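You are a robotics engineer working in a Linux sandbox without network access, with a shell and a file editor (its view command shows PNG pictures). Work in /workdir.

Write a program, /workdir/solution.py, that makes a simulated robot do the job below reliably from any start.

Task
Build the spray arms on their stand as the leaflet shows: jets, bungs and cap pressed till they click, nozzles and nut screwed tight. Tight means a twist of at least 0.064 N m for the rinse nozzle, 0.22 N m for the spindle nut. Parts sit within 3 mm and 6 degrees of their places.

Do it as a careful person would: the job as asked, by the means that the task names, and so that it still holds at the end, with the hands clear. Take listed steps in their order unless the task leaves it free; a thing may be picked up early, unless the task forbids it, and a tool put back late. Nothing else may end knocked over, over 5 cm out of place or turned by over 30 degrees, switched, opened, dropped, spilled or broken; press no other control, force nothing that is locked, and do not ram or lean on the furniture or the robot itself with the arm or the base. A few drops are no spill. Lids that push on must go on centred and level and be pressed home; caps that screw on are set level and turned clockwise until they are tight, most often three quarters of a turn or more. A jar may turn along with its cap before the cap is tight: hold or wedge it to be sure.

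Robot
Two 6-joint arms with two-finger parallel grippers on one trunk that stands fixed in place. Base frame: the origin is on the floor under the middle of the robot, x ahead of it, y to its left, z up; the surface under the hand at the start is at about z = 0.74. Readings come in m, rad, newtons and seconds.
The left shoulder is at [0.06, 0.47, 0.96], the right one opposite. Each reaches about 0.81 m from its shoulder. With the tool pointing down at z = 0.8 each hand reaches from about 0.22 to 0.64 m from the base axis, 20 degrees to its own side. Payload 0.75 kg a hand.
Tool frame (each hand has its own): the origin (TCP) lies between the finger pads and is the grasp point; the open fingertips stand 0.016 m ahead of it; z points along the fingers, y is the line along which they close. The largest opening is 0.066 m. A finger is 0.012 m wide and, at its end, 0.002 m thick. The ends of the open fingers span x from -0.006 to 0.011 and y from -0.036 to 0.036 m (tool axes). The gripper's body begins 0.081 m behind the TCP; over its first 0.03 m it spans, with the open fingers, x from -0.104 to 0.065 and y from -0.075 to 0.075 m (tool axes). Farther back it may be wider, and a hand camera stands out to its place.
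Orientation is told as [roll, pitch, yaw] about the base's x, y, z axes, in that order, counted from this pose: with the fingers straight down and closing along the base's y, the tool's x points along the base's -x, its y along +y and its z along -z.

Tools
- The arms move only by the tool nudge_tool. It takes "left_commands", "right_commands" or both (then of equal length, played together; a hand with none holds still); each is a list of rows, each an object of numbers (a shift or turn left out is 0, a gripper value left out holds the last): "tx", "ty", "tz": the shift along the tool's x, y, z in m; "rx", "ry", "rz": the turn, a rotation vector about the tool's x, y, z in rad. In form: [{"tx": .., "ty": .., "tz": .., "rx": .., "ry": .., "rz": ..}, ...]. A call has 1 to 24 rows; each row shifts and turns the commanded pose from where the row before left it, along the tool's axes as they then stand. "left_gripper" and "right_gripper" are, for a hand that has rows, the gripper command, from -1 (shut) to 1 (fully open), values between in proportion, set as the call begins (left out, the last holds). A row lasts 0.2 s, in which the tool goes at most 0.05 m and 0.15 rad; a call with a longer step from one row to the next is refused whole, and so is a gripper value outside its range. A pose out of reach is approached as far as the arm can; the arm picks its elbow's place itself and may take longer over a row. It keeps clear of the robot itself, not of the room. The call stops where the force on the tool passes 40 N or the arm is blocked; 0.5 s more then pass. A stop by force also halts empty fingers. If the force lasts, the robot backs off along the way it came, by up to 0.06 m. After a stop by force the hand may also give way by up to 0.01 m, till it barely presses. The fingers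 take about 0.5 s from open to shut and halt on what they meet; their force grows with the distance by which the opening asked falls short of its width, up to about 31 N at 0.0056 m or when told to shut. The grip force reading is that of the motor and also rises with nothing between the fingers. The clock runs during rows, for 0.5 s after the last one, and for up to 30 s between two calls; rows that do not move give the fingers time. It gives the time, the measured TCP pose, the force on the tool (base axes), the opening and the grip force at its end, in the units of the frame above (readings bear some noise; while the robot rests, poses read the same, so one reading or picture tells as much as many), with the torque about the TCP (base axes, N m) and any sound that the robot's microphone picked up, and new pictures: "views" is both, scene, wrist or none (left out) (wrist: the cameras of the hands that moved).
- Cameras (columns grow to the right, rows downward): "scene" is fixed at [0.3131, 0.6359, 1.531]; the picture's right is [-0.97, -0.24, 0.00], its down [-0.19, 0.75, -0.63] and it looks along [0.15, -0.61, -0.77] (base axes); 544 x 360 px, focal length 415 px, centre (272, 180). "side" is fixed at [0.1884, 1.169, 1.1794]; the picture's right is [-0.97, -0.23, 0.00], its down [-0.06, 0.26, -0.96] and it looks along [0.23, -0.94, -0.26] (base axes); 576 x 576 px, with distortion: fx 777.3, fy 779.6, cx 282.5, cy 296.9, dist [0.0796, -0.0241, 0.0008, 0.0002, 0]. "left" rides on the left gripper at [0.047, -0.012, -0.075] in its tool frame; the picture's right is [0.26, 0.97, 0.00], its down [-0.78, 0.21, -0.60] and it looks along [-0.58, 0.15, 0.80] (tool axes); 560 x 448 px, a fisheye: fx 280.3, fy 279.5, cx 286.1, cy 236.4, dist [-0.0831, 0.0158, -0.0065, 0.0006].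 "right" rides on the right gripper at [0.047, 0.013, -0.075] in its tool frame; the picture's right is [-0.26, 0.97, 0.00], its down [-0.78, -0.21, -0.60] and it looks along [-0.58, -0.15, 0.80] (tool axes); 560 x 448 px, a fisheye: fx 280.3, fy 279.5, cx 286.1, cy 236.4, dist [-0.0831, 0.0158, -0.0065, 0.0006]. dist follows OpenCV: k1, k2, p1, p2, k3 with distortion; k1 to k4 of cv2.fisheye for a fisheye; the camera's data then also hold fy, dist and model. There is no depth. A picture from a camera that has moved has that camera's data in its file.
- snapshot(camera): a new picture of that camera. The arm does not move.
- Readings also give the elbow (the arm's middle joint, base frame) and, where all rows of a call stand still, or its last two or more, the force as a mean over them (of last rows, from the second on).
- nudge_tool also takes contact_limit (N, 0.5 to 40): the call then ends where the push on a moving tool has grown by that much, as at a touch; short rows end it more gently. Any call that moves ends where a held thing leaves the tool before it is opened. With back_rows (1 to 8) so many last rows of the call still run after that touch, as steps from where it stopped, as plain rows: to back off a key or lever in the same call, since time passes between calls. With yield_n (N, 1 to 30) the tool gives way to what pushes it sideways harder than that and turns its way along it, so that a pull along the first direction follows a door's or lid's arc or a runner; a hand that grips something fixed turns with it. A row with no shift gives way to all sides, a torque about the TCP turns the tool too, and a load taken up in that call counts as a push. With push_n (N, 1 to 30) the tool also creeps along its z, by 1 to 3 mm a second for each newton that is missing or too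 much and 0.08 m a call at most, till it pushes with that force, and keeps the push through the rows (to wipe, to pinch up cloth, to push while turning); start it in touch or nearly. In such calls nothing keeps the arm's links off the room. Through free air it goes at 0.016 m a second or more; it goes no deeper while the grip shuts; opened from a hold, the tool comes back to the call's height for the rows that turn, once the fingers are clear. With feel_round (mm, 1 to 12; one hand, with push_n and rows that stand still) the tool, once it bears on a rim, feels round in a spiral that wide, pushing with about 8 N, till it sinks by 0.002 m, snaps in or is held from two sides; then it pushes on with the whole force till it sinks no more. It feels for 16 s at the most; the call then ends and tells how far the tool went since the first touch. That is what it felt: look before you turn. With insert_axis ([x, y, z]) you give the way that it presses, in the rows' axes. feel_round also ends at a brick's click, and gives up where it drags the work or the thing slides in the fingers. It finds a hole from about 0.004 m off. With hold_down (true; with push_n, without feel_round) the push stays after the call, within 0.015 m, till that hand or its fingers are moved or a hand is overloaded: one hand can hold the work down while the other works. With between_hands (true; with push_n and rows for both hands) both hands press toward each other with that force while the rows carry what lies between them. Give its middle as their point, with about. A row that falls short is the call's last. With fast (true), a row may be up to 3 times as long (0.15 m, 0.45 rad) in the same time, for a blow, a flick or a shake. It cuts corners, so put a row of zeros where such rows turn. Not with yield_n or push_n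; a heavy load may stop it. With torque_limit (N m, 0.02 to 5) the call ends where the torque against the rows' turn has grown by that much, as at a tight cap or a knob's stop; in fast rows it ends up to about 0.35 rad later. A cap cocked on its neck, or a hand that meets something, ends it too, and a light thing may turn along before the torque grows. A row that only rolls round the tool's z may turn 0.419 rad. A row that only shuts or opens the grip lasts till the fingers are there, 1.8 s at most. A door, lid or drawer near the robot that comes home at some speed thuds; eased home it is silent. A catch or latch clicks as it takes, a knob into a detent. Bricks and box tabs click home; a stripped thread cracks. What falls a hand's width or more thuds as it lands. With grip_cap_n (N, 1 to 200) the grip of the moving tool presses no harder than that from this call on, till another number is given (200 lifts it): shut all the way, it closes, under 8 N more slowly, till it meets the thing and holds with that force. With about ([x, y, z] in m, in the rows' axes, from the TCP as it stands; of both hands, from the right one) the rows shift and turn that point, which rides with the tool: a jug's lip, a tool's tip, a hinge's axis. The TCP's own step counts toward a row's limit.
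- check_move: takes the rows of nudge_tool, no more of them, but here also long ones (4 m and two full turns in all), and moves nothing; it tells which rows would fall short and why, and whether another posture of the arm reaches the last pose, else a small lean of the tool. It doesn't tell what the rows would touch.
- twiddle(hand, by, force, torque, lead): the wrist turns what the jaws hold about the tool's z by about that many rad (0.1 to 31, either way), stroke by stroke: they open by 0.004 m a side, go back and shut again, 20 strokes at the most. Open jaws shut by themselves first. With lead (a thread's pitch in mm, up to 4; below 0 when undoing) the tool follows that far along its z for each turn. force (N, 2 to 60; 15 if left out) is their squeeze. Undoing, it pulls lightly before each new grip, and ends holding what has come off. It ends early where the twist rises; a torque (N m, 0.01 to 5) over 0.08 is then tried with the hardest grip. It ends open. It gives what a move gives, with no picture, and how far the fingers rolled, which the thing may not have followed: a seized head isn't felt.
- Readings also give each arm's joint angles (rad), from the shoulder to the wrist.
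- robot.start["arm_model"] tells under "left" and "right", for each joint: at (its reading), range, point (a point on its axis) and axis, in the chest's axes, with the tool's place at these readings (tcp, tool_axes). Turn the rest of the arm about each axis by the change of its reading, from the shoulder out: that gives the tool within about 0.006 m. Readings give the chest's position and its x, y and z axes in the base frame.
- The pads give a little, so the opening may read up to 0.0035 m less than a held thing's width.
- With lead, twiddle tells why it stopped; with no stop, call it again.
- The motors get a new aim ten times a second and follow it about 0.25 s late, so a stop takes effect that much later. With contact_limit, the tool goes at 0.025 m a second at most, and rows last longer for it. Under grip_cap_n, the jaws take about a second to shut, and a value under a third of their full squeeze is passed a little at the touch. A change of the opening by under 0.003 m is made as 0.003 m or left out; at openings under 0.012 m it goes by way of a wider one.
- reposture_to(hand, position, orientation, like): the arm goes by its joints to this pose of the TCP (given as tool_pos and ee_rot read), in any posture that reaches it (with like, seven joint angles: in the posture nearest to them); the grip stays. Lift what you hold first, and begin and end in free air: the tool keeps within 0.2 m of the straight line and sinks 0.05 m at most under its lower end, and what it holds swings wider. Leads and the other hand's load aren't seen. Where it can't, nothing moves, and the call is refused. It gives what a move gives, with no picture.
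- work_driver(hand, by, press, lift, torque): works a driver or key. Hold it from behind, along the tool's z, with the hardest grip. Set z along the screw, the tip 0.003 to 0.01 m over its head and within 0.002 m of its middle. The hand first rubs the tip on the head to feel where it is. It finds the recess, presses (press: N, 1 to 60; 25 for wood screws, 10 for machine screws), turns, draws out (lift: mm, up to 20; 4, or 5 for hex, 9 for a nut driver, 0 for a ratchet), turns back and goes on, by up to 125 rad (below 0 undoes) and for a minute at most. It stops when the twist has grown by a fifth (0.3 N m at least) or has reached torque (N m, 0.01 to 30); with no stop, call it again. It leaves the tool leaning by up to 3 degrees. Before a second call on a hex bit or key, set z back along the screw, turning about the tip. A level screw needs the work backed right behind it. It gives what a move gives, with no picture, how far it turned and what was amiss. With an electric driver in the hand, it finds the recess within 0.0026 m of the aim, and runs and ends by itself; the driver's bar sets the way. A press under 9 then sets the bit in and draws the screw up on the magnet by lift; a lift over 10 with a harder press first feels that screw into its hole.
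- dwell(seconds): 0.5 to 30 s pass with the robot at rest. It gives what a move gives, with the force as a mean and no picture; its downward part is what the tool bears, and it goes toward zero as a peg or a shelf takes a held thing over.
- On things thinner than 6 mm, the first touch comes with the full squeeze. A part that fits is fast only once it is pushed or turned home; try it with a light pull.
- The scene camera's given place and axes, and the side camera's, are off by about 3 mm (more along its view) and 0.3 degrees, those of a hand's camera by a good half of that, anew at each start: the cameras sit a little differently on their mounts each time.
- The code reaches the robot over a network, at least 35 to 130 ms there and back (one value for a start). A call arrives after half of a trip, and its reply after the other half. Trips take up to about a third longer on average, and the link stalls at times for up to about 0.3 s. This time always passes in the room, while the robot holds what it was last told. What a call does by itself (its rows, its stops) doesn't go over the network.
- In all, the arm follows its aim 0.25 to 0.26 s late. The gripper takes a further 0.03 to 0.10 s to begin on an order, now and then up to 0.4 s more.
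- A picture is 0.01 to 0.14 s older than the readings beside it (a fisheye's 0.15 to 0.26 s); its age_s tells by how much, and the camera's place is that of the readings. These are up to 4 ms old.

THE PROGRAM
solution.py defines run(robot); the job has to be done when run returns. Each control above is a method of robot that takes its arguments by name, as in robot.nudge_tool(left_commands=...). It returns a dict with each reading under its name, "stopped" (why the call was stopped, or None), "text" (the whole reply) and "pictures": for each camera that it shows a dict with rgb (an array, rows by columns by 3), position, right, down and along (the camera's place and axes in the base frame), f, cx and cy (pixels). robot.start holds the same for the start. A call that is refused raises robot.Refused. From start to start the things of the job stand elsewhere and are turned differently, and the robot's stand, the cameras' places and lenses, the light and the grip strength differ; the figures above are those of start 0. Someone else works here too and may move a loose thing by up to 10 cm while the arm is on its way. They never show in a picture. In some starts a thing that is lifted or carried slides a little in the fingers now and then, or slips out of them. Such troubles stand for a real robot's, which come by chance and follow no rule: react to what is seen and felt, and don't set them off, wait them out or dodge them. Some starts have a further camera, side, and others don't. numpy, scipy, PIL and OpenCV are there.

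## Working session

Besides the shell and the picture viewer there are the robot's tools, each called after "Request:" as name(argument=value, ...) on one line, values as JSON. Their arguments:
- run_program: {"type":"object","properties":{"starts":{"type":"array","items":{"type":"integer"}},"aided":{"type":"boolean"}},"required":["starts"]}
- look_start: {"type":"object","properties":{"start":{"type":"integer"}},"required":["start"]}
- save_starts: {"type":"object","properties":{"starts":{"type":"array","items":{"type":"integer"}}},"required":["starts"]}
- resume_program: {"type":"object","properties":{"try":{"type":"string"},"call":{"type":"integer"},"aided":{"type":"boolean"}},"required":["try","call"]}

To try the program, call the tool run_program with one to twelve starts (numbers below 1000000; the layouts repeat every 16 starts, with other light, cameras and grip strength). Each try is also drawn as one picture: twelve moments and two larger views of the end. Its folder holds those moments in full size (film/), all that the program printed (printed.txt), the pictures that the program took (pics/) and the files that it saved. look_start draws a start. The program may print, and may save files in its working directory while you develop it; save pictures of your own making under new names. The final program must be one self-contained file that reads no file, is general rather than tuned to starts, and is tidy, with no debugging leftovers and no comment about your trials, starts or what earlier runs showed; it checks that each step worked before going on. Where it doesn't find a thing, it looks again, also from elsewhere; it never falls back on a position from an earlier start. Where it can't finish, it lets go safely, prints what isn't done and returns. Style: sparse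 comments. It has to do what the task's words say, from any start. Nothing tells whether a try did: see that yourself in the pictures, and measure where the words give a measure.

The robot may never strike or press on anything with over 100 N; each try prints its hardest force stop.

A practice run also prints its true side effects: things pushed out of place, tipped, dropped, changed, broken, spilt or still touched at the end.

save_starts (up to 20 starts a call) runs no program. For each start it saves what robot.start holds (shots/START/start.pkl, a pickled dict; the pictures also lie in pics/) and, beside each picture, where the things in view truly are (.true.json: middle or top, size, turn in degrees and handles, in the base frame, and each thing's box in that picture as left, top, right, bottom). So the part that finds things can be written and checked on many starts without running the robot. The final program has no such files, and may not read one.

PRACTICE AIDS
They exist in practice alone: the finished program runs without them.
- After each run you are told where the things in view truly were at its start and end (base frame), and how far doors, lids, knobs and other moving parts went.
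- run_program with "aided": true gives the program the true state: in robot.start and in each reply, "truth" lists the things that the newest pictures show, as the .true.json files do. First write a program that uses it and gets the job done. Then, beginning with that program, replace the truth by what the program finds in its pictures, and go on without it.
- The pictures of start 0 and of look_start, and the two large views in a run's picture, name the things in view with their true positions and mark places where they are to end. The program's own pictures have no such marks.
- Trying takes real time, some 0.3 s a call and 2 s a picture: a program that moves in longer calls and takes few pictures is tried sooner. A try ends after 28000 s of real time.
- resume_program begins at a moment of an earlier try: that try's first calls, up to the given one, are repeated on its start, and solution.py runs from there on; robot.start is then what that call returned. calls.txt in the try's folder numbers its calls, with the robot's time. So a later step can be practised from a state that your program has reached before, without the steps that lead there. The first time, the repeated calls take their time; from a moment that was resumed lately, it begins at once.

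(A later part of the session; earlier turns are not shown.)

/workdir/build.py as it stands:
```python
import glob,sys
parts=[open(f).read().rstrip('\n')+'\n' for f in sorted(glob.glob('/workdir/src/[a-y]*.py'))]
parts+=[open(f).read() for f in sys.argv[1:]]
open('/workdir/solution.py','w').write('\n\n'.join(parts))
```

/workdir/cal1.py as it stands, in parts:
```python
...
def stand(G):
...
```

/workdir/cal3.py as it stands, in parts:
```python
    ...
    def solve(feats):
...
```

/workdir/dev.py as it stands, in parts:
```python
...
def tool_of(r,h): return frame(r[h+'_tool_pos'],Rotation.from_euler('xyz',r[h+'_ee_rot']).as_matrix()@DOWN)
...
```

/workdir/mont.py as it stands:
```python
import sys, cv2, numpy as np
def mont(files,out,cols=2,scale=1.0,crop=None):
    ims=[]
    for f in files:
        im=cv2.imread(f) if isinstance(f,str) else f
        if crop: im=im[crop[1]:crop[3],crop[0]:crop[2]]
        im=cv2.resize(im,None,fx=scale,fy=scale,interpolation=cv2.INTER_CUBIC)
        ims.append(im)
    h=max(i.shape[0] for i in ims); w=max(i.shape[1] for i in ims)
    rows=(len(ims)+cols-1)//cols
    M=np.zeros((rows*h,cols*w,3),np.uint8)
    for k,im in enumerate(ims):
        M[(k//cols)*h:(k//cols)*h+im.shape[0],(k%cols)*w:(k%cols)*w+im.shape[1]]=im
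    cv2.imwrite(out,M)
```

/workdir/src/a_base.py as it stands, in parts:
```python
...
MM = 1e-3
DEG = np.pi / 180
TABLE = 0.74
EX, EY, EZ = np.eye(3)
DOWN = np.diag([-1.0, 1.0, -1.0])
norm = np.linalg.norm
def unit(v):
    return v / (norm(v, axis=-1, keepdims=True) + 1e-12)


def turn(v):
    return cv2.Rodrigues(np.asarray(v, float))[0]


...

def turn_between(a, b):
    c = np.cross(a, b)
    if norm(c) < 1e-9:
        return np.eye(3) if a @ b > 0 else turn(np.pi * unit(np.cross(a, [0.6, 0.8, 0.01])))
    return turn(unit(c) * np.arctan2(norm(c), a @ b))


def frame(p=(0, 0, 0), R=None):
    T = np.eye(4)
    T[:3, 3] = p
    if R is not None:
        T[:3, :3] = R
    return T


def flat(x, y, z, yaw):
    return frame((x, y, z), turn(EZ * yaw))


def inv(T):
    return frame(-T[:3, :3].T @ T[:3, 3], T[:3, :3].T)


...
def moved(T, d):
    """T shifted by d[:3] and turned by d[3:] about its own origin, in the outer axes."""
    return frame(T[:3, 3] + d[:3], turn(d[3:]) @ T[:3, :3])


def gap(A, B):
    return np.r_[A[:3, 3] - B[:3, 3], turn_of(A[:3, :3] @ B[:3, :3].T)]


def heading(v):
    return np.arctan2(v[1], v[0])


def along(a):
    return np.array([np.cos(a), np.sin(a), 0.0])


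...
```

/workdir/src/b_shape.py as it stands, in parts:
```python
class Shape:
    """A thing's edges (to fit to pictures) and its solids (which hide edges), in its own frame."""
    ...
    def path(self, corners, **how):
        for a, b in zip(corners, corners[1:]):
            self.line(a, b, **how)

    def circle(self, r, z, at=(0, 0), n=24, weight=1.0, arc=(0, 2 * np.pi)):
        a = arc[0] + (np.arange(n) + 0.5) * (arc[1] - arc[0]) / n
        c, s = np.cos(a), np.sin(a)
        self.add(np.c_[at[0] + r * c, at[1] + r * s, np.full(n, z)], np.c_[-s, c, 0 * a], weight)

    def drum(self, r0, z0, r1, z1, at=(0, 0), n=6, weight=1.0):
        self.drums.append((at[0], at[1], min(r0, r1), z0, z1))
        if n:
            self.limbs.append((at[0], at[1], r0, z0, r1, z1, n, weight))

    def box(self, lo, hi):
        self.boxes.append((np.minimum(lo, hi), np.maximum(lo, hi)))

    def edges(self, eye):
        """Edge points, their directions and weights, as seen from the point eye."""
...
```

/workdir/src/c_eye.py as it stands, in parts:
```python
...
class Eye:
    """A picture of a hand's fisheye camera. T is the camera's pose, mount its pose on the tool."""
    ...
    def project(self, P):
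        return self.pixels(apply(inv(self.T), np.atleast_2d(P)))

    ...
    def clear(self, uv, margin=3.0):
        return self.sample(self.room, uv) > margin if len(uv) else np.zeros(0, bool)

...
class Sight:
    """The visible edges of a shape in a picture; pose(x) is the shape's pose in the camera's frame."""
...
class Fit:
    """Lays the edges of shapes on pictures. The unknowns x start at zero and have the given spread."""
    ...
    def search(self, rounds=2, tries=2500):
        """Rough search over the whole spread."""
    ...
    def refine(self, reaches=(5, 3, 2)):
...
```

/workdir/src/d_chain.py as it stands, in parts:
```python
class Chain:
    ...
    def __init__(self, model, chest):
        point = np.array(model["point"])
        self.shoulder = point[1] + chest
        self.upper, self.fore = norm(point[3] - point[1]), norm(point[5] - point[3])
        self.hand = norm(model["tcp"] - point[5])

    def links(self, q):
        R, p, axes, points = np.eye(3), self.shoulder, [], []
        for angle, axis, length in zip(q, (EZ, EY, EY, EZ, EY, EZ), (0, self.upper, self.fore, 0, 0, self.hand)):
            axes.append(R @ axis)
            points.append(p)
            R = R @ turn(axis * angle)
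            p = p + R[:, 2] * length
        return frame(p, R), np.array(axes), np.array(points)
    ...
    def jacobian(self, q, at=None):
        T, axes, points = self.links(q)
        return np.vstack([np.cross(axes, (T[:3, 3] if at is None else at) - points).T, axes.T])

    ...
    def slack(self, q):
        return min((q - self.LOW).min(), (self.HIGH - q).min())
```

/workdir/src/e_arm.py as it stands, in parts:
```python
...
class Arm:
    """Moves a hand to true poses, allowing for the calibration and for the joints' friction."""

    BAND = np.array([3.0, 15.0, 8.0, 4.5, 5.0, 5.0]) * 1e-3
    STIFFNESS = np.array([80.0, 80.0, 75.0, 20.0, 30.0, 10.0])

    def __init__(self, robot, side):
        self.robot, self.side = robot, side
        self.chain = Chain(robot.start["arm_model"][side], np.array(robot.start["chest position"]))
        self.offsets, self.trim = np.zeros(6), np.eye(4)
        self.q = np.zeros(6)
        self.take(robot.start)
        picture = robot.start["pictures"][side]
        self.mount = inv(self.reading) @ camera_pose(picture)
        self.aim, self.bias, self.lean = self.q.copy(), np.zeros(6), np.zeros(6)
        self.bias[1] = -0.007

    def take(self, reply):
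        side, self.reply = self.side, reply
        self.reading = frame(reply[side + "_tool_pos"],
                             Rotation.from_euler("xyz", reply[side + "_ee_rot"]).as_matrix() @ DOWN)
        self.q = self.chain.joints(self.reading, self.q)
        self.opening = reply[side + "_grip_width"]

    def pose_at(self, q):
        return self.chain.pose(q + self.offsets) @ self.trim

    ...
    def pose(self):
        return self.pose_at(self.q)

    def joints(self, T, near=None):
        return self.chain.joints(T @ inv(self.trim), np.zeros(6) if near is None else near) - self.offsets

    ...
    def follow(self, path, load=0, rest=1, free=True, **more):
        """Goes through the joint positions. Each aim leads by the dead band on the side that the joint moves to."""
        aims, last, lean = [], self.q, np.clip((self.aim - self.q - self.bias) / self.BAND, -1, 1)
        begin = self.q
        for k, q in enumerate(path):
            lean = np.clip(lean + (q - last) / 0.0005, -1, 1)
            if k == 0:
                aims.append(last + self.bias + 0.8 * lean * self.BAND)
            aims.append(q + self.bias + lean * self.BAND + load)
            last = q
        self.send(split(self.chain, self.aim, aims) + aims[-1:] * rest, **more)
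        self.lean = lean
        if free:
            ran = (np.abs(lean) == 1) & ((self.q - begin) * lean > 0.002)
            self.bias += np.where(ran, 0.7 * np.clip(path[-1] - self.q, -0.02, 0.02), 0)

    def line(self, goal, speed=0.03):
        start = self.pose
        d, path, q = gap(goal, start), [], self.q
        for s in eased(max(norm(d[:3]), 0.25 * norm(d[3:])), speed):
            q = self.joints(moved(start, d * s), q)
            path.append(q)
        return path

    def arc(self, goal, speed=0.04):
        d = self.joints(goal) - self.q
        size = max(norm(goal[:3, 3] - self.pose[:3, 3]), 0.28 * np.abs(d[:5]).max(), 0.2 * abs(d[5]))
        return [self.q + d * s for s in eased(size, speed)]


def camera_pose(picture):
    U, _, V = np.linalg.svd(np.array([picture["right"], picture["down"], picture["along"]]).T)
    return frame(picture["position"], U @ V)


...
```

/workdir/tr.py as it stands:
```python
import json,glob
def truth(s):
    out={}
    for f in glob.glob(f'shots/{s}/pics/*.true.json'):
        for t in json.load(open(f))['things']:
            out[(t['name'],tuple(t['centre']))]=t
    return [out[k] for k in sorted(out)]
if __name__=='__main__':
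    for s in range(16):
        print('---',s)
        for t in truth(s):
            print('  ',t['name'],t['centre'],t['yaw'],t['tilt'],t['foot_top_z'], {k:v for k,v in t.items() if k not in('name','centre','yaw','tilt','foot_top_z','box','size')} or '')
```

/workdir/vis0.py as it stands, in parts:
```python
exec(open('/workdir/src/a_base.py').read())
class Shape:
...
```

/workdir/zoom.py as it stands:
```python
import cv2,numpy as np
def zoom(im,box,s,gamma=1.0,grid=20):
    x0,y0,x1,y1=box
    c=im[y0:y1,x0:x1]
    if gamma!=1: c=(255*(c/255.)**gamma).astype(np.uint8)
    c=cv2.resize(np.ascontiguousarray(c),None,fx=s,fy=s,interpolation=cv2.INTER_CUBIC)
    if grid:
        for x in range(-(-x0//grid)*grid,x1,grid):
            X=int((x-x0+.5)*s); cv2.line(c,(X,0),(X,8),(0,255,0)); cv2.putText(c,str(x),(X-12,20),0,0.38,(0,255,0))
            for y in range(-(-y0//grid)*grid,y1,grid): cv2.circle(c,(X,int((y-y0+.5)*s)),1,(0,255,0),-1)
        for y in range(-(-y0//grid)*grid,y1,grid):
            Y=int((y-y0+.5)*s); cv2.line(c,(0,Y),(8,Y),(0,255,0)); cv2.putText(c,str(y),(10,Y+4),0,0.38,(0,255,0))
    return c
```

View /workdir/v/a.png

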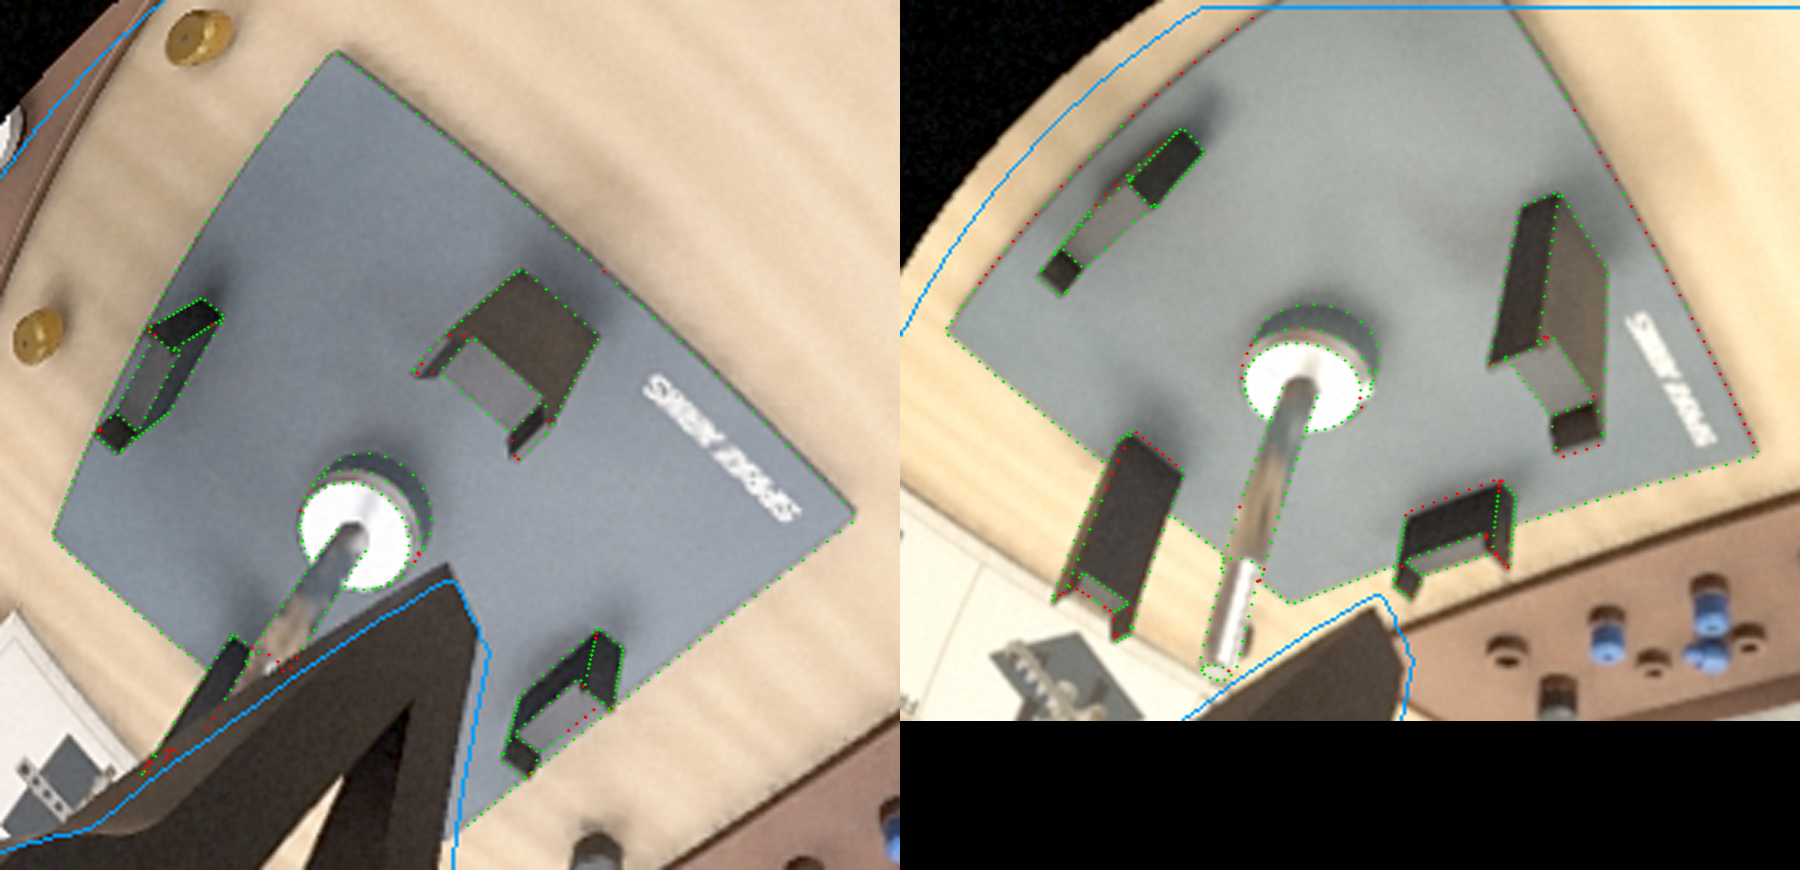

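```bash
cd /workdir && cat > src/f_models.py <<'E'
def finger_shape():
    s = Shape()
    for a, b, step, weight in (((-0.5, 0, 15.7), (7.2, 0, 15.7), 0.8, 1.5),
                               ((-2.42, 0.19, 13), (-23.4, 6, -45), 2, 1),
                               ((8.59, 3.01, 13.5), (16.89, 21, -28), 2, 1),
                               ((1.74, 1.95, -8), (-26.95, 6.16, -45), 3, 0.3),
                               ((2.99, 2.56, -8), (7.62, 4.54, -30), 3, 0.5)):
        s.line(np.array(a) * MM, np.array(b) * MM, step * MM, weight)
    return s


def stand_shape():
    """The low cradles lie on the x axis, the high ones on the y axis."""
    s = Shape()
    half, top = 110 * MM, 6 * MM
    corners = np.array([(1, 1, 0), (-1, 1, 0), (-1, -1, 0), (1, -1, 0), (1, 1, 0)]) * half
    s.path(corners + EZ * top, step=5 * MM)
    s.path(corners, step=5 * MM, weight=0.4)
    s.box(corners[2], corners[0] + EZ * top)
    for u, v, wide, outer, inner, seat, ear in ((EX, EY, 21.3, 21.7, 17.4, 30, 39.7), (EY, EX, 15.4, 15.9, 11.2, 68, 77.8)):
        for end in (-1, 1):
            def at(a, b, z):
                return (end * u * (89.25 + 5.85 * a) + v * b + EZ * z) * MM
            s.box(at(-1, -wide, 6), at(1, wide, seat))
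            for k in (-1, 1):
                s.box(at(-1, k * wide, seat), at(1, k * (inner + wide) / 2, (seat + ear) / 2))
                for b, z, weight in ((outer, ear, 1), (inner, seat, 1), (wide, 6, 0.5)):
                    s.line(at(-1, k * b, z), at(1, k * b, z), 3 * MM, weight)
                s.line(at(k, -inner, seat), at(k, inner, seat))
                s.line(at(k, -wide, 6), at(k, wide, 6), weight=0.5)
                for a in (-1, 1):
                    s.path([at(a, k * wide, 6), at(a, k * wide, seat), at(a, k * outer, ear), at(a, k * inner, seat)])
    s.drum(21.6 * MM, top, 21.6 * MM, 18.5 * MM, n=3, weight=0.5)
    s.drum(19.2 * MM, 18.5 * MM, 19.2 * MM, 22.4 * MM, n=0)
    s.drum(5.85 * MM, 22.4 * MM, 5.85 * MM, 91.3 * MM, n=16, weight=0.5)
    s.drum(4.9 * MM, 91.3 * MM, 4.9 * MM, 119.8 * MM, n=8, weight=0.5)
    for r, z, n, weight in ((21.6, 6, 24, 0.5), (21.6, 18.5, 24, 0.5), (19.2, 22.5, 36, 1), (5.85, 91.3, 12, 0.5),
                            (3.9, 120.7, 12, 1)):
        s.circle(r * MM, z * MM, n=n, weight=weight)
    return s


E
cat > src/g_cal.py <<'E'
def fit_mount(eyes):
    """The camera's true place on the tool, from the fingers' edges."""
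    nominal, shape, sights = eyes[0].mount, finger_shape(), []
    for eye in eyes:
        eye.room = cv2.distanceTransform(eye.rim.astype(np.uint8), cv2.DIST_L2, 3)
        for side in (-1, 1):
            finger = frame(EY * side * eye.opening / 2, np.diag([1.0, side, 1.0]))
            sights.append(Sight(eye, shape, lambda x, F=finger: inv(moved(nominal, x)) @ F))
    fit = Fit(sights, [2 * MM] * 3 + [0.002] * 3).search().refine()
    return moved(nominal, fit.x), fit.share


def cross_matrix(v):
    return np.cross(np.eye(3), v)


class Calibration:
    """Finds both arms' joint offsets and the stand's place from sightings of the resting stand."""

    ARM = [0.025, 0.025, 0.025, 0.05, 0.05, 0.05] + [0.7 * MM] * 3 + [0.004] * 3
    NOISE = np.diag([0.6 * MM] * 3 + [0.002] * 3) ** 2

    def __init__(self, arms, stand):
        self.arms, self.stand, self.sightings = arms, stand, []
        self.spread = np.array(self.ARM * 2 + [0.2, 0.2, 1.0])
        self.x = np.r_[np.zeros(24), stand[:2, 3], heading(stand[:3, 0])]
        self.mean, self.cov = self.x.copy(), np.diag(self.spread ** 2)

    def slopes(self, arm, q):
        """The camera's pose, and how its gap to a pose that rides on the stand changes with the unknowns."""
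        k = 12 * self.arms.index(arm)
        tool = arm.pose_at(q)
        camera, R = tool @ arm.mount, tool[:3, :3]
        A = np.zeros((6, 27))
        A[:, k:k + 6] = arm.chain.jacobian(q + arm.offsets, camera[:3, 3])
        A[:3, k + 6:k + 9], A[3:, k + 9:k + 12] = R, R
        A[:3, k + 9:k + 12] = -cross_matrix(camera[:3, 3] - tool[:3, 3]) @ R
        A[:2, 24:26] = -np.eye(2)
        A[:, 26] = -np.r_[np.cross(EZ, camera[:3, 3] - self.stand[:3, 3]), EZ]
        return camera, A

    def doubt(self, arm):
        """Covariance of the camera's pose against the stand."""
        A = self.slopes(arm, arm.q)[1]
        return A @ self.cov @ A.T + 4 * self.NOISE

    def add(self, arm, camera, cov):
        self.sightings.append((arm, arm.q.copy(), inv(self.stand) @ camera, np.linalg.inv(cov + self.NOISE)))
        for k in range(4):
            H = np.diag(self.spread ** -2.0)
            b = H @ (self.mean - self.x)
            self.misses = []
            for who, q, seen, W in self.sightings:
                camera, A = self.slopes(who, q)
                r = gap(self.stand @ seen, camera)
                self.misses.append(np.sqrt(r @ W @ r))
                W = W / (1 + (self.misses[-1] / 6) ** 2 * (k > 0))
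                H, b = H + A.T @ W @ A, b + A.T @ W @ r
            self.cov = np.linalg.inv(H)
            self.x += self.cov @ b
            for who, x in zip(self.arms, (self.x[:12], self.x[12:24])):
                who.offsets, who.trim = x[:6].copy(), moved(np.eye(4), x[6:])
            self.stand = flat(*self.x[24:26], TABLE, self.x[26])


E
python3 - <<'E'
s=open('/workdir/src/e_arm.py').read()
s=s.replace('''    BAND = np.array([3.0, 15.0, 8.0, 4.5, 5.0, 5.0]) * 1e-3
    STIFFNESS = np.array([80.0, 80.0, 75.0, 20.0, 30.0, 10.0])
''','''    BAND = np.array([1.5, 11.0, 5.0, 3.0, 3.5, 3.0]) * 1e-3
    STIFFNESS = np.array([80.0, 270.0, 220.0, 20.0, 100.0, 10.0])
''')
s=s.replace('''        self.q = np.zeros(6)
        self.take(robot.start)
''','''        self.take(robot.start)
''')
s=s.replace('''        self.q = self.chain.joints(self.reading, self.q)
''','''        q = self.chain.from_readings(reply[side + "_joint angles"])
        J = self.chain.jacobian(q)
        noise = np.diag([0.3] * 3 + [2.0] * 3) ** 2
        self.q = q + J.T @ np.linalg.solve(J @ J.T + noise, gap(self.reading, self.chain.pose(q)))
''')
s=s.replace("self.bias[1] = -0.007","self.bias[1] = -0.006")
s=s.replace("0.7 * np.clip(path[-1]","0.3 * np.clip(path[-1]")
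s=s.replace('''    def joints(self, T''','''    def eye(self):
        eye = Eye(self.reply["pictures"][self.side], self.mount, self.opening)
        eye.T = self.pose @ self.mount
        return eye

    def joints(self, T''')
open('/workdir/src/e_arm.py','w').write(s)
s=open('/workdir/src/d_chain.py').read()
s=s.replace('''model["tcp"] - point[5])
''','''model["tcp"] - point[5])
        self.used = [i for i, (low, high) in enumerate(model["range"]) if high > low]
        q = self.joints(frame(model["tcp"] + chest, nearest_turn(np.array(model["tool_axes"]).T)), np.zeros(6))
        self.signs = np.sign((self.links(q)[1] * np.array(model["axis"])[self.used]).sum(1))
        self.zero = q - self.signs * np.array(model["at"])[self.used]

    def from_readings(self, angles):
        return self.zero + self.signs * np.array(angles)[self.used]
''')
open('/workdir/src/d_chain.py','w').write(s)
s=open('/workdir/src/e_arm.py').read()
s=s.replace('''    U, _, V = np.linalg.svd(np.array([picture["right"], picture["down"], picture["along"]]).T)
    return frame(picture["position"], U @ V)''','''    return frame(picture["position"], nearest_turn(np.array([picture["right"], picture["down"], picture["along"]]).T))''')
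open('/workdir/src/e_arm.py','w').write(s)
s=open('/workdir/src/a_base.py').read()
s=s.replace('''def turn_between''','''def nearest_turn(M):
    U, _, V = np.linalg.svd(M)
    return U @ V


def turn_between''')
open('/workdir/src/a_base.py','w').write(s)
E
python3 -c "
from dev import *
L=pickle.load(open('runs/006_start0/log.pkl','rb'))
class R: pass
for s in (0,5):
  R.start=pickle.load(open(f'shots/{s}/start.pkl','rb'))
  for h in ('left','right'):
    a=Arm(R,h); print(a.chain.zero*1e3,a.chain.signs,gap(a.pose,a.reading)*1e3)
R.start=pickle.load(open('shots/0/start.pkl','rb')); a=Arm(R,'right')
G=[]
for l in L:
    r=l['r']; G.append(gap(a.chain.pose(a.chain.from_readings(r['right_joint angles'])),tool_of(r,'right')))
print(np.mean(G,0)*1e3,np.std(G,0)*1e3)
q=np.array([a.chain.from_readings(l['r']['right_joint angles']) for l in L])
for j in range(6): print([round(abs(np.exp(2j*np.pi*q[:,j]/s).mean()),2) for s in (2*np.pi/4096,2*np.pi/2048)])
"
```

```text
[  -0.069  196.014 -195.772    0.625   -0.515   -0.782] [-1.  1.  1. -1.  1. -1.] [ 0.155 -0.255  0.006 -0.461  0.107 -0.79 ]
[  -0.04   195.771 -195.903   -0.542   -0.573    0.882] [1. 1. 1. 1. 1. 1.] [ 0.083  0.014  0.037  0.64  -0.995  0.209]
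[  -0.173  195.797 -195.795    0.685   -0.466   -0.847] [-1.  1.  1. -1.  1. -1.] [-0.042 -0.099  0.088 -0.296 -0.74  -0.035]
[   0.156  195.797 -195.368   -0.675   -0.823    0.964] [1. 1. 1. 1. 1. 1.] [-0.082 -0.136  0.047 -0.043 -0.366  0.202]
[ 0.186 -0.17   0.236 -0.076 -0.276  0.124] [0.251 0.294 0.296 0.89  1.163 1.157]
[np.float64(0.05), np.float64(0.15)]
[np.float64(0.18), np.float64(0.1)]
[np.float64(0.08), np.float64(0.06)]
[np.float64(0.07), np.float64(0.23)]
[np.float64(0.04), np.float64(0.2)]
[np.float64(0.09), np.float64(0.08)]
```

```bash
cd /workdir && sed -i 's/noise = np.diag(\[0.3\] \* 3 + \[2.0\] \* 3)/noise = np.diag([0.25] * 3 + [1.2] * 3)/' src/e_arm.py && cat > exp/common.py <<'E'
import pickle,time
np.set_printoptions(precision=2,suppress=True,linewidth=200)
SHOTS=[]
LOG=open('log.txt','w')
def say(*a):
    print(*a,file=LOG,flush=True)
def keep(a,tag=''):
    p=a.reply['pictures'][a.side]
    SHOTS.append(dict(tag=tag,side=a.side,q=a.q.copy(),opening=a.opening,mount=a.mount.copy(),T=a.pose@a.mount,pic={k:p[k] for k in('rgb','dist','f','fy','cx','cy')},truth=a.reply.get('truth')))
def tool_at(p,yaw,tilt=0.0,toward=None):
    toward=yaw if toward is None else toward
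    return frame(p,turn(np.cross(along(toward),EZ)*tilt)@turn(EZ*yaw)@DOWN)
def true_of(reply,name):
    return [t for t in reply['truth'] if name in t['name']]
def calibrate(robot,n=8):
    arms=[Arm(robot,s) for s in('left','right')]
    t=true_of(robot.start,'stand')[0]
    cal=Calibration(arms,flat(*t['centre'][:2],TABLE,t['yaw']*DEG)); cal.spread[24:]=[.002,.002,.02]; cal.cov=np.diag(cal.spread**2)
    shape=stand_shape(); rng=np.random.default_rng(1)
    for a,sg in zip(arms,(1,-1)):
        eyes=[a.eye()]
        a.follow(a.arc(tool_at((0.33,sg*0.27,0.95),0)),opening=0.03,look=True,rest=4); eyes.append(a.eye())
        a.mount,share=fit_mount(eyes); say(a.side,'mount',share,gap(a.mount,eyes[0].mount)*1e3)
    for a,sg in zip(arms,(1,-1)):
        S=cal.stand[:3,3]; az=heading(S-a.chain.shoulder); k=0
        for back,side,z,yaw,tilt,toward in ((.1,0,.93,0,.1,0),(.08,.08,.90,.9,.25,.9),(.08,-.08,.90,-.9,.25,-.9),(.06,0,.9,0,.5,0),(.22,0,.9,1.2,-.2,0),(.2,.1,.88,-.5,.3,1.),(.2,-.1,.88,.5,.3,-1.),(.3,0,.86,-1.3,0,0))[:n]:
            for extra in np.arange(0,.3,.02):
                T=tool_at((S-along(az)*(back+extra)+along(az+np.pi/2)*side)*(1,1,0)+EZ*z,az+yaw,tilt,az+toward)
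                if a.chain.slack(a.joints(T))>0.03: break
            a.follow(a.arc(T),opening=0.066,look=True,rest=2); e=a.eye()
            f=Fit([Sight(e,shape,lambda x:inv(moved(e.T,x))@cal.stand)],cal.doubt(a)).search().refine()
            if f.share>0.55 and f.count>60: cal.add(a,moved(e.T,f.x),f.cov)
            say(a.side,'cal',round(f.share,2),f.count,f.x*1e3,a.offsets*1e3); keep(a,'cal')
        a.follow(a.arc(tool_at((0.33,sg*0.3,0.95),0)))
    say('misses',np.array(cal.misses),'stand',cal.x[24:]*[1e3,1e3,57.3],[gap(a.trim,np.eye(4))*1e3 for a in arms])
    for s in SHOTS:
        a=arms[s['side']=='right']; s['T']=a.pose_at(s['q'])@a.mount
    return arms,cal
E
cat > exp/e2.py <<'E'
def run(robot):
    try:
        arms,cal=calibrate(robot)
        rng=np.random.default_rng(2)
        for a,name in zip(arms,('wide','narrow')):
            c=np.array(true_of(robot.start,name)[0]['centre']); sg=1 if a.side=='left' else -1
            for dx in (-.12,-.04,.04,.12):
                for dy,z in ((0,.82),(-.06,.80),(-.12,.80),(-.17,.81)):
                    for _ in range(200):
                        p=np.array([c[0]+dx,c[1]+sg*dy,z]); yaw=heading(p-a.chain.shoulder)+rng.uniform(-1.3,1.3)
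                        T=tool_at(p,yaw,rng.uniform(-.15,.45),yaw+rng.uniform(-.5,.5))
                        if a.chain.slack(a.joints(T))>0.03 and a.joints(T)[4]>.2: break
                    else: continue
                    if dy==0: a.follow(a.line(frame(a.pose[:3,3]+EZ*.03,a.pose[:3,:3])))
                    a.follow(a.arc(T),look=True,rest=2); keep(a,'tray')
            a.follow(a.line(frame(a.pose[:3,3]+EZ*.08,a.pose[:3,:3])))
            a.follow(a.arc(tool_at((0.33,sg*0.3,0.95),0)))
    finally:
        pickle.dump(SHOTS,open('shots.pkl','wb'))
E
python3 build.py exp/common.py exp/e2.py
```

```text
(no output)
```

Request:
run_program(starts=[0,9,13], aided=true)

```text
start 0: the program ran to its end; ended at 299 s after 78 calls; force stops 0; side effects: none; picture: runs/007_start0/film.png
truly, at the start (base frame, m): spindle stand middle [0.46, -0.044, 0.801], turned -90.0 degrees; wide wash arm middle [0.446, 0.291, 0.753], turned 0.0 degrees; narrow rinse arm middle [0.44, -0.387, 0.751], turned 0.0 degrees; bearing ring middle [0.44, -0.268, 0.755], turned 90.0 degrees; bearing ring middle [0.44, -0.322, 0.755], turned 90.0 degrees; spacer sleeve middle [0.366, -0.335, 0.754], turned 13.0 degrees; wash jet middle [0.333, 0.218, 0.751], turned -66.0 degrees; wash jet middle [0.371, 0.179, 0.756], turned 90.0 degrees; wash jet middle [0.4, 0.249, 0.751], turned -153.0 degrees; wash jet middle [0.421, 0.179, 0.756], turned 90.0 degrees; wash jet middle [0.45, 0.223, 0.751], turned -123.0 degrees; wash jet middle [0.471, 0.179, 0.756], turned 90.0 degrees; end bung middle [0.508, 0.24, 0.754], turned -103.0 degrees; end bung middle [0.524, 0.112, 0.75], turned 56.0 degrees; rinse nozzle middle [0.284, -0.188, 0.75], turned 81.0 degrees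; rinse nozzle middle [0.385, -0.449, 0.749], turned -178.0 degrees
truly, at the end (base frame, m): spindle stand middle [0.46, -0.044, 0.801], turned -90.0 degrees; wide wash arm middle [0.446, 0.291, 0.753], turned 0.0 degrees; narrow rinse arm middle [0.44, -0.387, 0.751], turned 0.0 degrees; bearing ring middle [0.44, -0.268, 0.755], turned 90.0 degrees; bearing ring middle [0.44, -0.322, 0.755], turned 90.0 degrees; spacer sleeve middle [0.366, -0.335, 0.754], turned 13.0 degrees; wash jet middle [0.333, 0.218, 0.751], turned -66.0 degrees; wash jet middle [0.371, 0.179, 0.756], turned 90.0 degrees; wash jet middle [0.4, 0.249, 0.751], turned -153.0 degrees; wash jet middle [0.421, 0.179, 0.756], turned 90.0 degrees; wash jet middle [0.45, 0.223, 0.751], turned -123.0 degrees; wash jet middle [0.471, 0.179, 0.756], turned 90.0 degrees; end bung middle [0.508, 0.24, 0.754], turned -103.0 degrees; end bung middle [0.524, 0.112, 0.75], turned 56.0 degrees; rinse nozzle middle [0.284, -0.188, 0.75], turned 81.0 degrees; rinse nozzle middle [0.385, -0.449, 0.749], turned -178.0 degrees

start 9: the program ran to its end; ended at 296 s after 78 calls; force stops 0; side effects: none; picture: runs/007_start9/film.png
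truly, at the start (base frame, m): spindle stand middle [0.493, -0.007, 0.801], turned 9.0 degrees; wide wash arm middle [0.44, 0.332, 0.753], turned 0.0 degrees; narrow rinse arm middle [0.434, -0.34, 0.751], turned -1.0 degrees; bearing ring middle [0.435, -0.221, 0.755], turned 89.0 degrees; bearing ring middle [0.435, -0.275, 0.755], turned 89.0 degrees; spacer sleeve middle [0.504, -0.165, 0.75], turned -171.0 degrees; wash jet middle [0.467, 0.394, 0.747], turned 14.0 degrees; wash jet middle [0.365, 0.22, 0.756], turned 90.0 degrees; wash jet middle [0.415, 0.265, 0.756], turned 90.0 degrees; wash jet middle [0.415, 0.22, 0.756], turned 90.0 degrees; wash jet middle [0.463, 0.292, 0.751], turned 8.0 degrees; wash jet middle [0.465, 0.22, 0.756], turned 90.0 degrees; end bung middle [0.52, 0.265, 0.756], turned 90.0 degrees; end bung middle [0.527, 0.193, 0.754], turned -164.0 degrees; rinse nozzle middle [0.401, -0.421, 0.75], turned 157.0 degrees; rinse nozzle middle [0.395, -0.161, 0.75], turned -148.0 degrees
truly, at the end (base frame, m): spindle stand middle [0.493, -0.007, 0.801], turned 9.0 degrees; wide wash arm middle [0.44, 0.332, 0.753], turned 0.0 degrees; narrow rinse arm middle [0.434, -0.34, 0.751], turned -1.0 degrees; bearing ring middle [0.435, -0.221, 0.755], turned 89.0 degrees; bearing ring middle [0.435, -0.275, 0.755], turned 89.0 degrees; spacer sleeve middle [0.504, -0.165, 0.75], turned -171.0 degrees; wash jet middle [0.467, 0.394, 0.747], turned 14.0 degrees; wash jet middle [0.365, 0.22, 0.756], turned 90.0 degrees; wash jet middle [0.415, 0.265, 0.756], turned 90.0 degrees; wash jet middle [0.415, 0.22, 0.756], turned 90.0 degrees; wash jet middle [0.463, 0.292, 0.751], turned 8.0 degrees; wash jet middle [0.465, 0.22, 0.756], turned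 90.0 degrees; end bung middle [0.52, 0.265, 0.756], turned 90.0 degrees; end bung middle [0.527, 0.193, 0.754], turned -164.0 degrees; rinse nozzle middle [0.401, -0.421, 0.75], turned 157.0 degrees; rinse nozzle middle [0.395, -0.161, 0.75], turned -148.0 degrees

start 13: the program ran to its end; ended at 294 s after 78 calls; force stops 0; side effects: none; picture: runs/007_start13/film.png
truly, at the start (base frame, m): spindle stand middle [0.514, -0.058, 0.801], turned -83.0 degrees; wide wash arm middle [0.44, 0.282, 0.753], turned 0.0 degrees; narrow rinse arm middle [0.44, -0.387, 0.751], turned 0.0 degrees; bearing ring middle [0.44, -0.268, 0.755], turned 90.0 degrees; bearing ring middle [0.44, -0.322, 0.755], turned 90.0 degrees; spacer sleeve middle [0.327, -0.332, 0.754], turned -11.0 degrees; wash jet middle [0.365, 0.215, 0.756], turned 90.0 degrees; wash jet middle [0.365, 0.17, 0.756], turned 90.0 degrees; wash jet middle [0.471, 0.356, 0.747], turned 100.0 degrees; wash jet middle [0.415, 0.17, 0.756], turned 90.0 degrees; wash jet middle [0.358, 0.349, 0.75], turned 83.0 degrees; wash jet middle [0.465, 0.17, 0.756], turned 90.0 degrees; end bung middle [0.52, 0.215, 0.756], turned 90.0 degrees; end bung middle [0.519, 0.098, 0.75], turned 56.0 degrees; rinse nozzle middle [0.36, -0.473, 0.75], turned 169.0 degrees; rinse nozzle middle [0.395, -0.21, 0.75], turned -14.0 degrees
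truly, at the end (base frame, m): spindle stand middle [0.514, -0.058, 0.801], turned -83.0 degrees; wide wash arm middle [0.44, 0.282, 0.753], turned 0.0 degrees; narrow rinse arm middle [0.44, -0.387, 0.751], turned 0.0 degrees; bearing ring middle [0.44, -0.268, 0.755], turned 90.0 degrees; bearing ring middle [0.44, -0.322, 0.755], turned 90.0 degrees; spacer sleeve middle [0.327, -0.332, 0.754], turned -11.0 degrees; wash jet middle [0.365, 0.215, 0.756], turned 90.0 degrees; wash jet middle [0.365, 0.17, 0.756], turned 90.0 degrees; wash jet middle [0.471, 0.356, 0.747], turned 100.0 degrees; wash jet middle [0.415, 0.17, 0.756], turned 90.0 degrees; wash jet middle [0.358, 0.349, 0.75], turned 83.0 degrees; wash jet middle [0.465, 0.17, 0.756], turned 90.0 degrees; end bung middle [0.52, 0.215, 0.756], turned 90.0 degrees; end bung middle [0.519, 0.098, 0.75], turned 56.0 degrees; rinse nozzle middle [0.36, -0.473, 0.75], turned 169.0 degrees; rinse nozzle middle [0.395, -0.21, 0.75], turned -14.0 degrees
```

```bash
cd /workdir; cat runs/007_start0/log.txt; tail -n1 runs/007_start9/log.txt runs/007_start13/log.txt
```

```text
left mount 0.9431233933161952 [-0.64  1.5   0.96 -1.05 -0.87  0.34]
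right mount 0.954370179948586 [-1.91  1.15 -1.12 -0.88 -1.03  1.56]
left cal 0.88 568 [ -0.8   -0.72  -3.29  56.45 -36.71   0.89] [-14.88  10.1   -5.76  64.22  17.37 -14.65]
left cal 0.91 339 [ 0.38 -0.9   0.45  3.02 -0.07  0.24] [-15.39  11.11  -8.62  64.4   21.38 -17.48]
left cal 0.9 543 [ 0.79 -0.58 -0.79 -0.26  2.83 -1.3 ] [-15.29  14.03 -13.4   64.12  24.84 -15.61]
left cal 0.9 526 [-0.29  0.39 -0.42 -0.48 -0.82  1.02] [-15.06  12.64 -10.39  63.94  23.16 -14.95]
left cal 0.78 93 [-0.12  0.65  0.54  2.78 -2.12 -3.14] [-15.78  11.95  -9.46  64.37  23.61 -17.39]
left cal 0.85 499 [-0.41  0.69 -0.36  2.11  1.81  2.5 ] [-15.03  10.75  -7.99  64.41  23.81 -15.62]
left cal 0.83 624 [-0.23  1.01 -0.88  2.54  1.26 -0.15] [-15.75   8.57  -3.87  64.57  21.95 -18.16]
left cal 0.87 256 [ 0.2  -0.41 -0.76  5.03  4.22  0.36] [-15.82   7.37  -2.3   65.47  23.04 -18.03]
right cal 0.89 609 [ -0.46  -1.43  -2.45 -20.55 -11.11  54.17] [  8.71   2.87   3.9  -18.93   0.41 -40.06]
right cal 0.91 554 [0.33 0.4  0.49 0.66 5.3  3.3 ] [  9.28   4.97  -1.19 -18.72   7.45 -40.04]
right cal 0.91 349 [ 0.88  0.31 -0.35 -1.61 -0.13 -1.72] [  8.55   6.73  -4.34 -18.71   9.93 -40.33]
right cal 0.91 548 [ 0.07  0.04 -0.29  1.92  0.64  1.1 ] [  9.13   6.15  -3.42 -18.97   9.54 -39.18]
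right cal 0.9 293 [-0.22 -0.11 -0.29 -1.68 -0.78  0.39] [  9.28   5.2   -1.95 -19.45   8.92 -38.6 ]
right cal 0.89 665 [-0.11  0.67 -0.8   1.    2.22  5.02] [  9.29   7.    -5.98 -19.46  11.11 -39.84]
right cal 0.88 517 [ 0.29 -0.2  -0.7  -1.52  0.73 -1.78] [  9.01   7.19  -6.68 -19.34  11.74 -40.14]
right cal 0.98 69 [-0.12 -0.74 -0.75 -3.41  2.92  0.23] [  9.29   4.88  -3.63 -18.75  11.87 -39.42]
misses [0.89 1.24 1.38 1.11 1.38 1.31 1.37 2.03 1.12 1.04 0.77 1.16 0.41 2.35 1.36 1.54] stand [457.98 -41.69 -90.32] [array([ 0.13,  0.17,  0.47,  0.9 , -3.6 , -0.11]), array([-0.03,  0.06,  1.17, -0.24, -3.49, -0.25])]
==> runs/007_start9/log.txt <==
misses [1.63 2.04 2.4  1.67 1.13 1.21 2.27 1.81 0.83 0.53 1.27 1.13 2.35 1.46 2.42 0.98] stand [500.5  -15.46   8.41] [array([ 0.82,  0.33,  0.69,  1.57, -2.22, -0.09]), array([ 0.21,  0.29,  0.42, -0.93, -1.69, -0.45])]

==> runs/007_start13/log.txt <==
misses [1.22 1.12 2.04 1.23 1.07 1.98 1.38 1.09 1.11 1.03 0.97 1.4  2.66 1.73 1.78 1.02] stand [515.28 -59.54 -82.91] [array([ 0.47,  0.44,  0.64,  1.16, -2.22,  0.01]), array([ 0.2 ,  0.47,  1.28,  0.64, -3.08, -0.32])]
```

View /workdir/v/a.png

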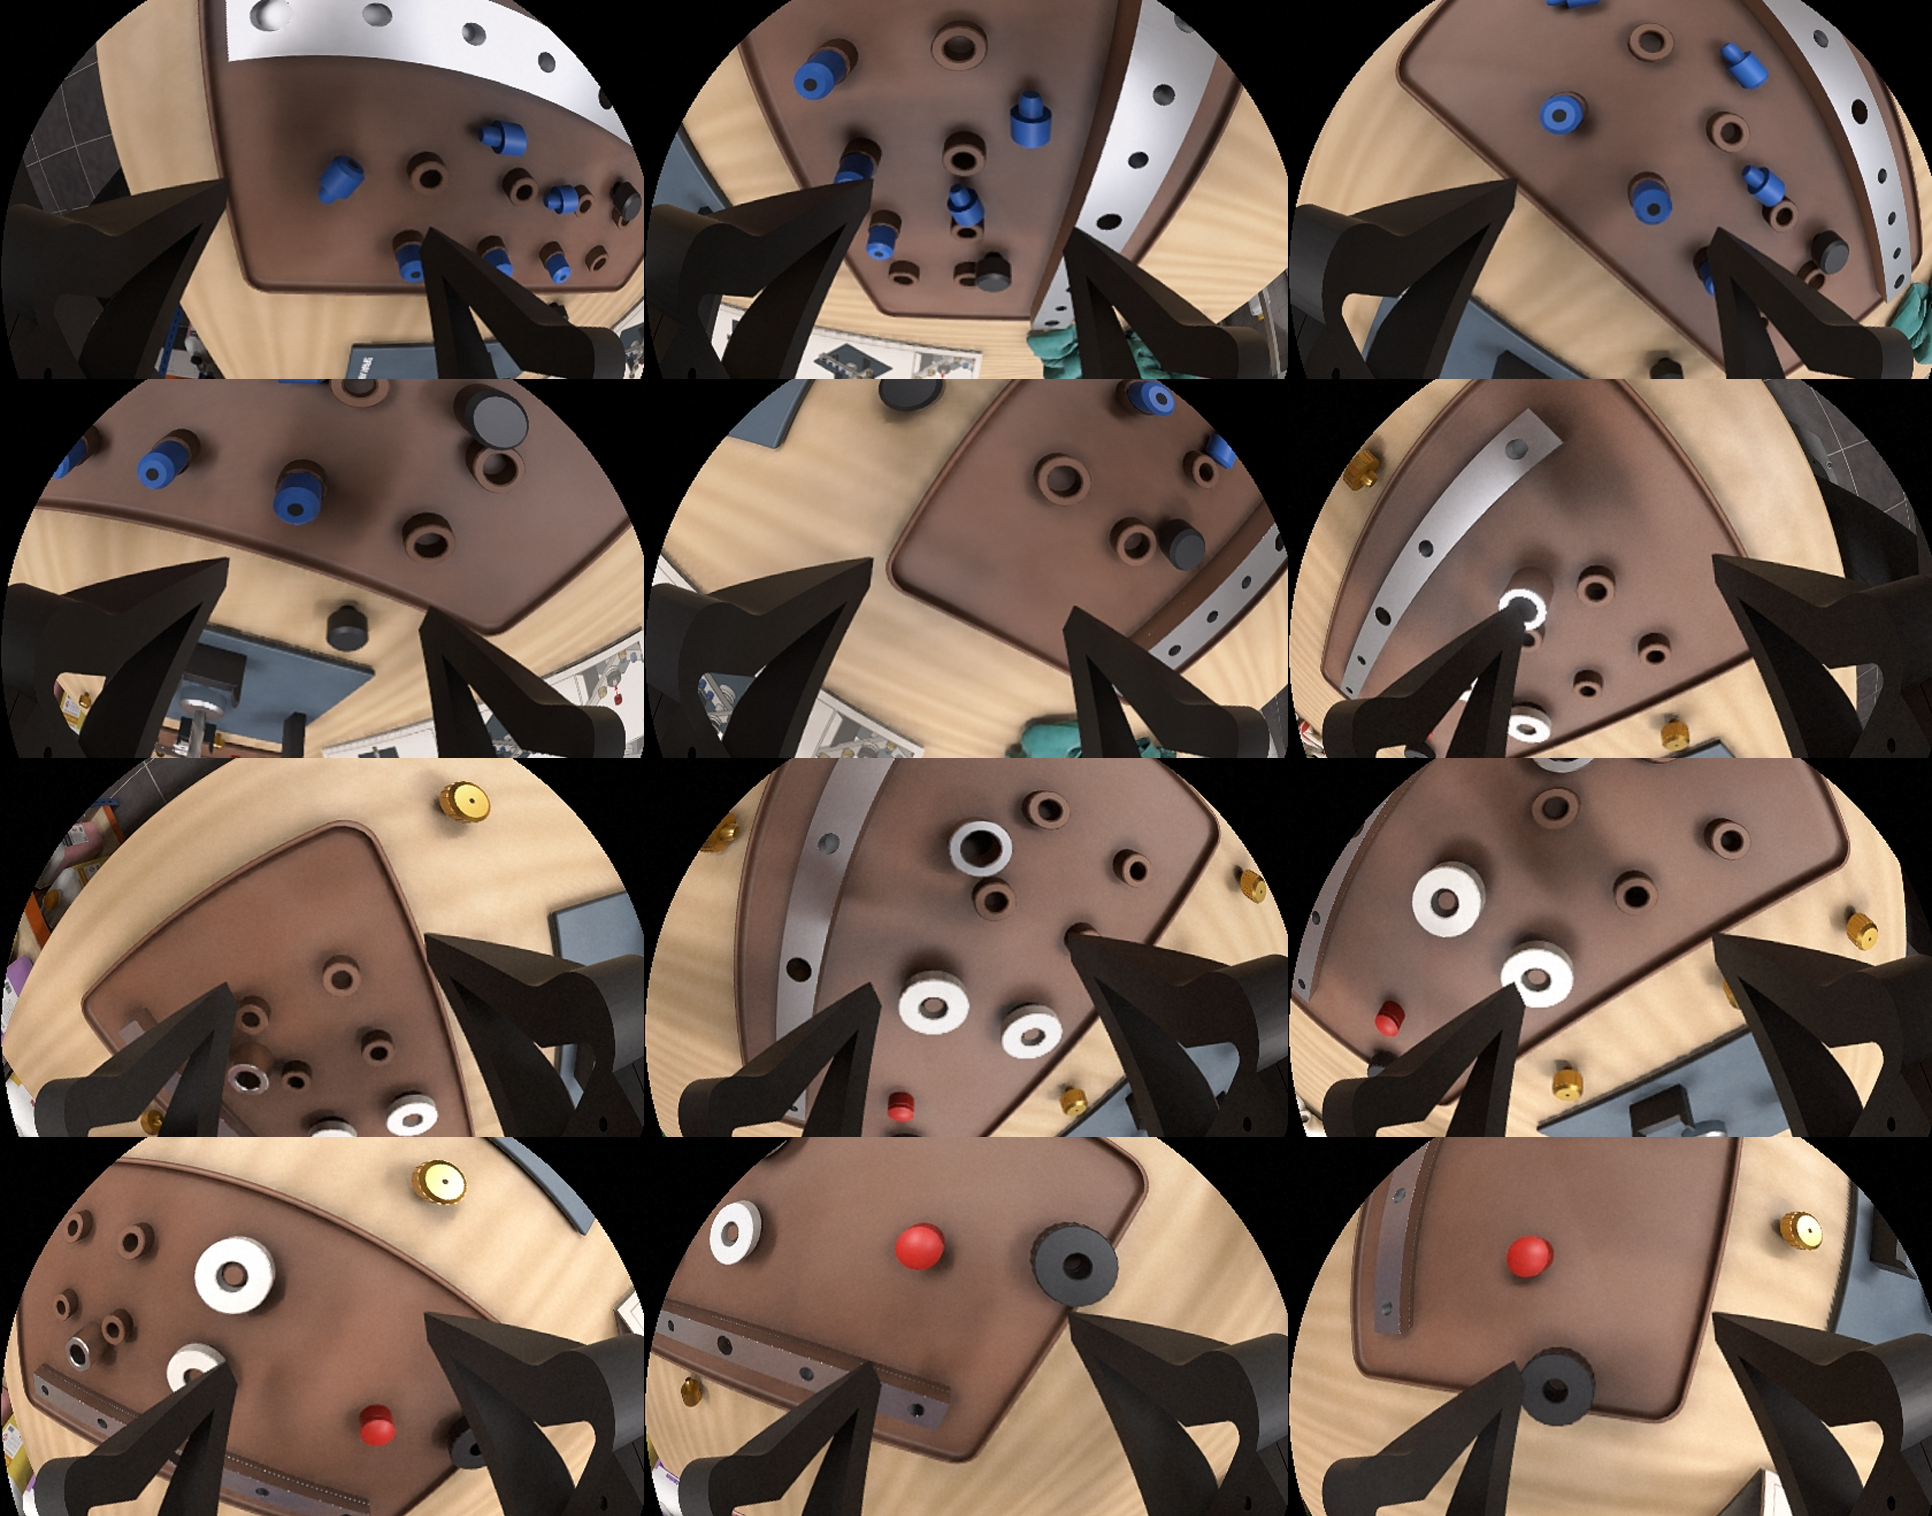

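```bash
cd /workdir
cat >> dev.py <<'E'
def shot_eye(s):
    e=Eye(s['pic'],s['mount'],s['opening']); e.T=s['T']; e.side=s['side']; return e
def load_shots(run,tag=None):
    return [s for s in pickle.load(open(f'/workdir/runs/{run}/shots.pkl','rb')) if tag is None or s['tag']==tag]
def rect(e,P,half,n=240,gamma=0.7):
    """pinhole-like crop round world point P, upright"""
    o=e.T[:3,3]; z=unit(P-o); x=unit(np.cross(z,EZ)); y=np.cross(z,x); g=np.linspace(-half,half,n)
    W=P+g[None,:,None]*x+g[:,None,None]*y; uv=e.project(W.reshape(-1,3)).reshape(n,n,2).astype(np.float32)
    im=cv2.remap(e.rgb,uv[...,0],uv[...,1],cv2.INTER_CUBIC)
    return (255*(np.clip(im,0,255)/255)**gamma).astype(np.uint8)[:,:,::-1].copy()
E
cat > t5.py <<'E'
from dev import *
from tr import truth
E={s:[shot_eye(x) for x in load_shots(f'007_start{s}','tray')] for s in (0,9)}
ims=[]
for s,P in ((0,(.4,.249,.751)),(0,(.471,.179,.76)),(0,(.524,.112,.75)),(9,(.52,.265,.76)),(0,(.385,-.449,.749)),(9,(.401,-.421,.75)),(0,(.284,-.188,.75)),(0,(.366,-.335,.754)),(0,(.44,-.268,.755)),(0,(.508,-.295,.752)),(0,(.575,-.245,.752))):
    P=np.array(P)+({0:(-.002,.002,0),9:(.0075,-.0085,0)}[s]); c=[]
    for e in E[s]:
        if e.side==('left' if P[1]>0 else 'right') and e.clear(e.project(P),25)[0]:
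            d=e.T[:3,3]-P; c.append((norm(d),np.degrees(np.arccos(d[2]/norm(d))),e))
    c.sort(key=lambda t:t[0]); pick=c[:2]+sorted(c[2:],key=lambda t:-t[1]+t[0]*150)[:2]
    for k in range(4):
        if k<len(pick):
            d,a,e=pick[k]; im=rect(e,P,.024); cv2.putText(im,'%d mm %d deg'%(d*1e3,a),(2,12),0,.45,(255,255,255)); ims.append(im)
        else: ims.append(np.zeros((240,240,3),np.uint8))
mont(ims,'v/a.png',8)
E
python3 t5.py
```

```text
(no output)
```

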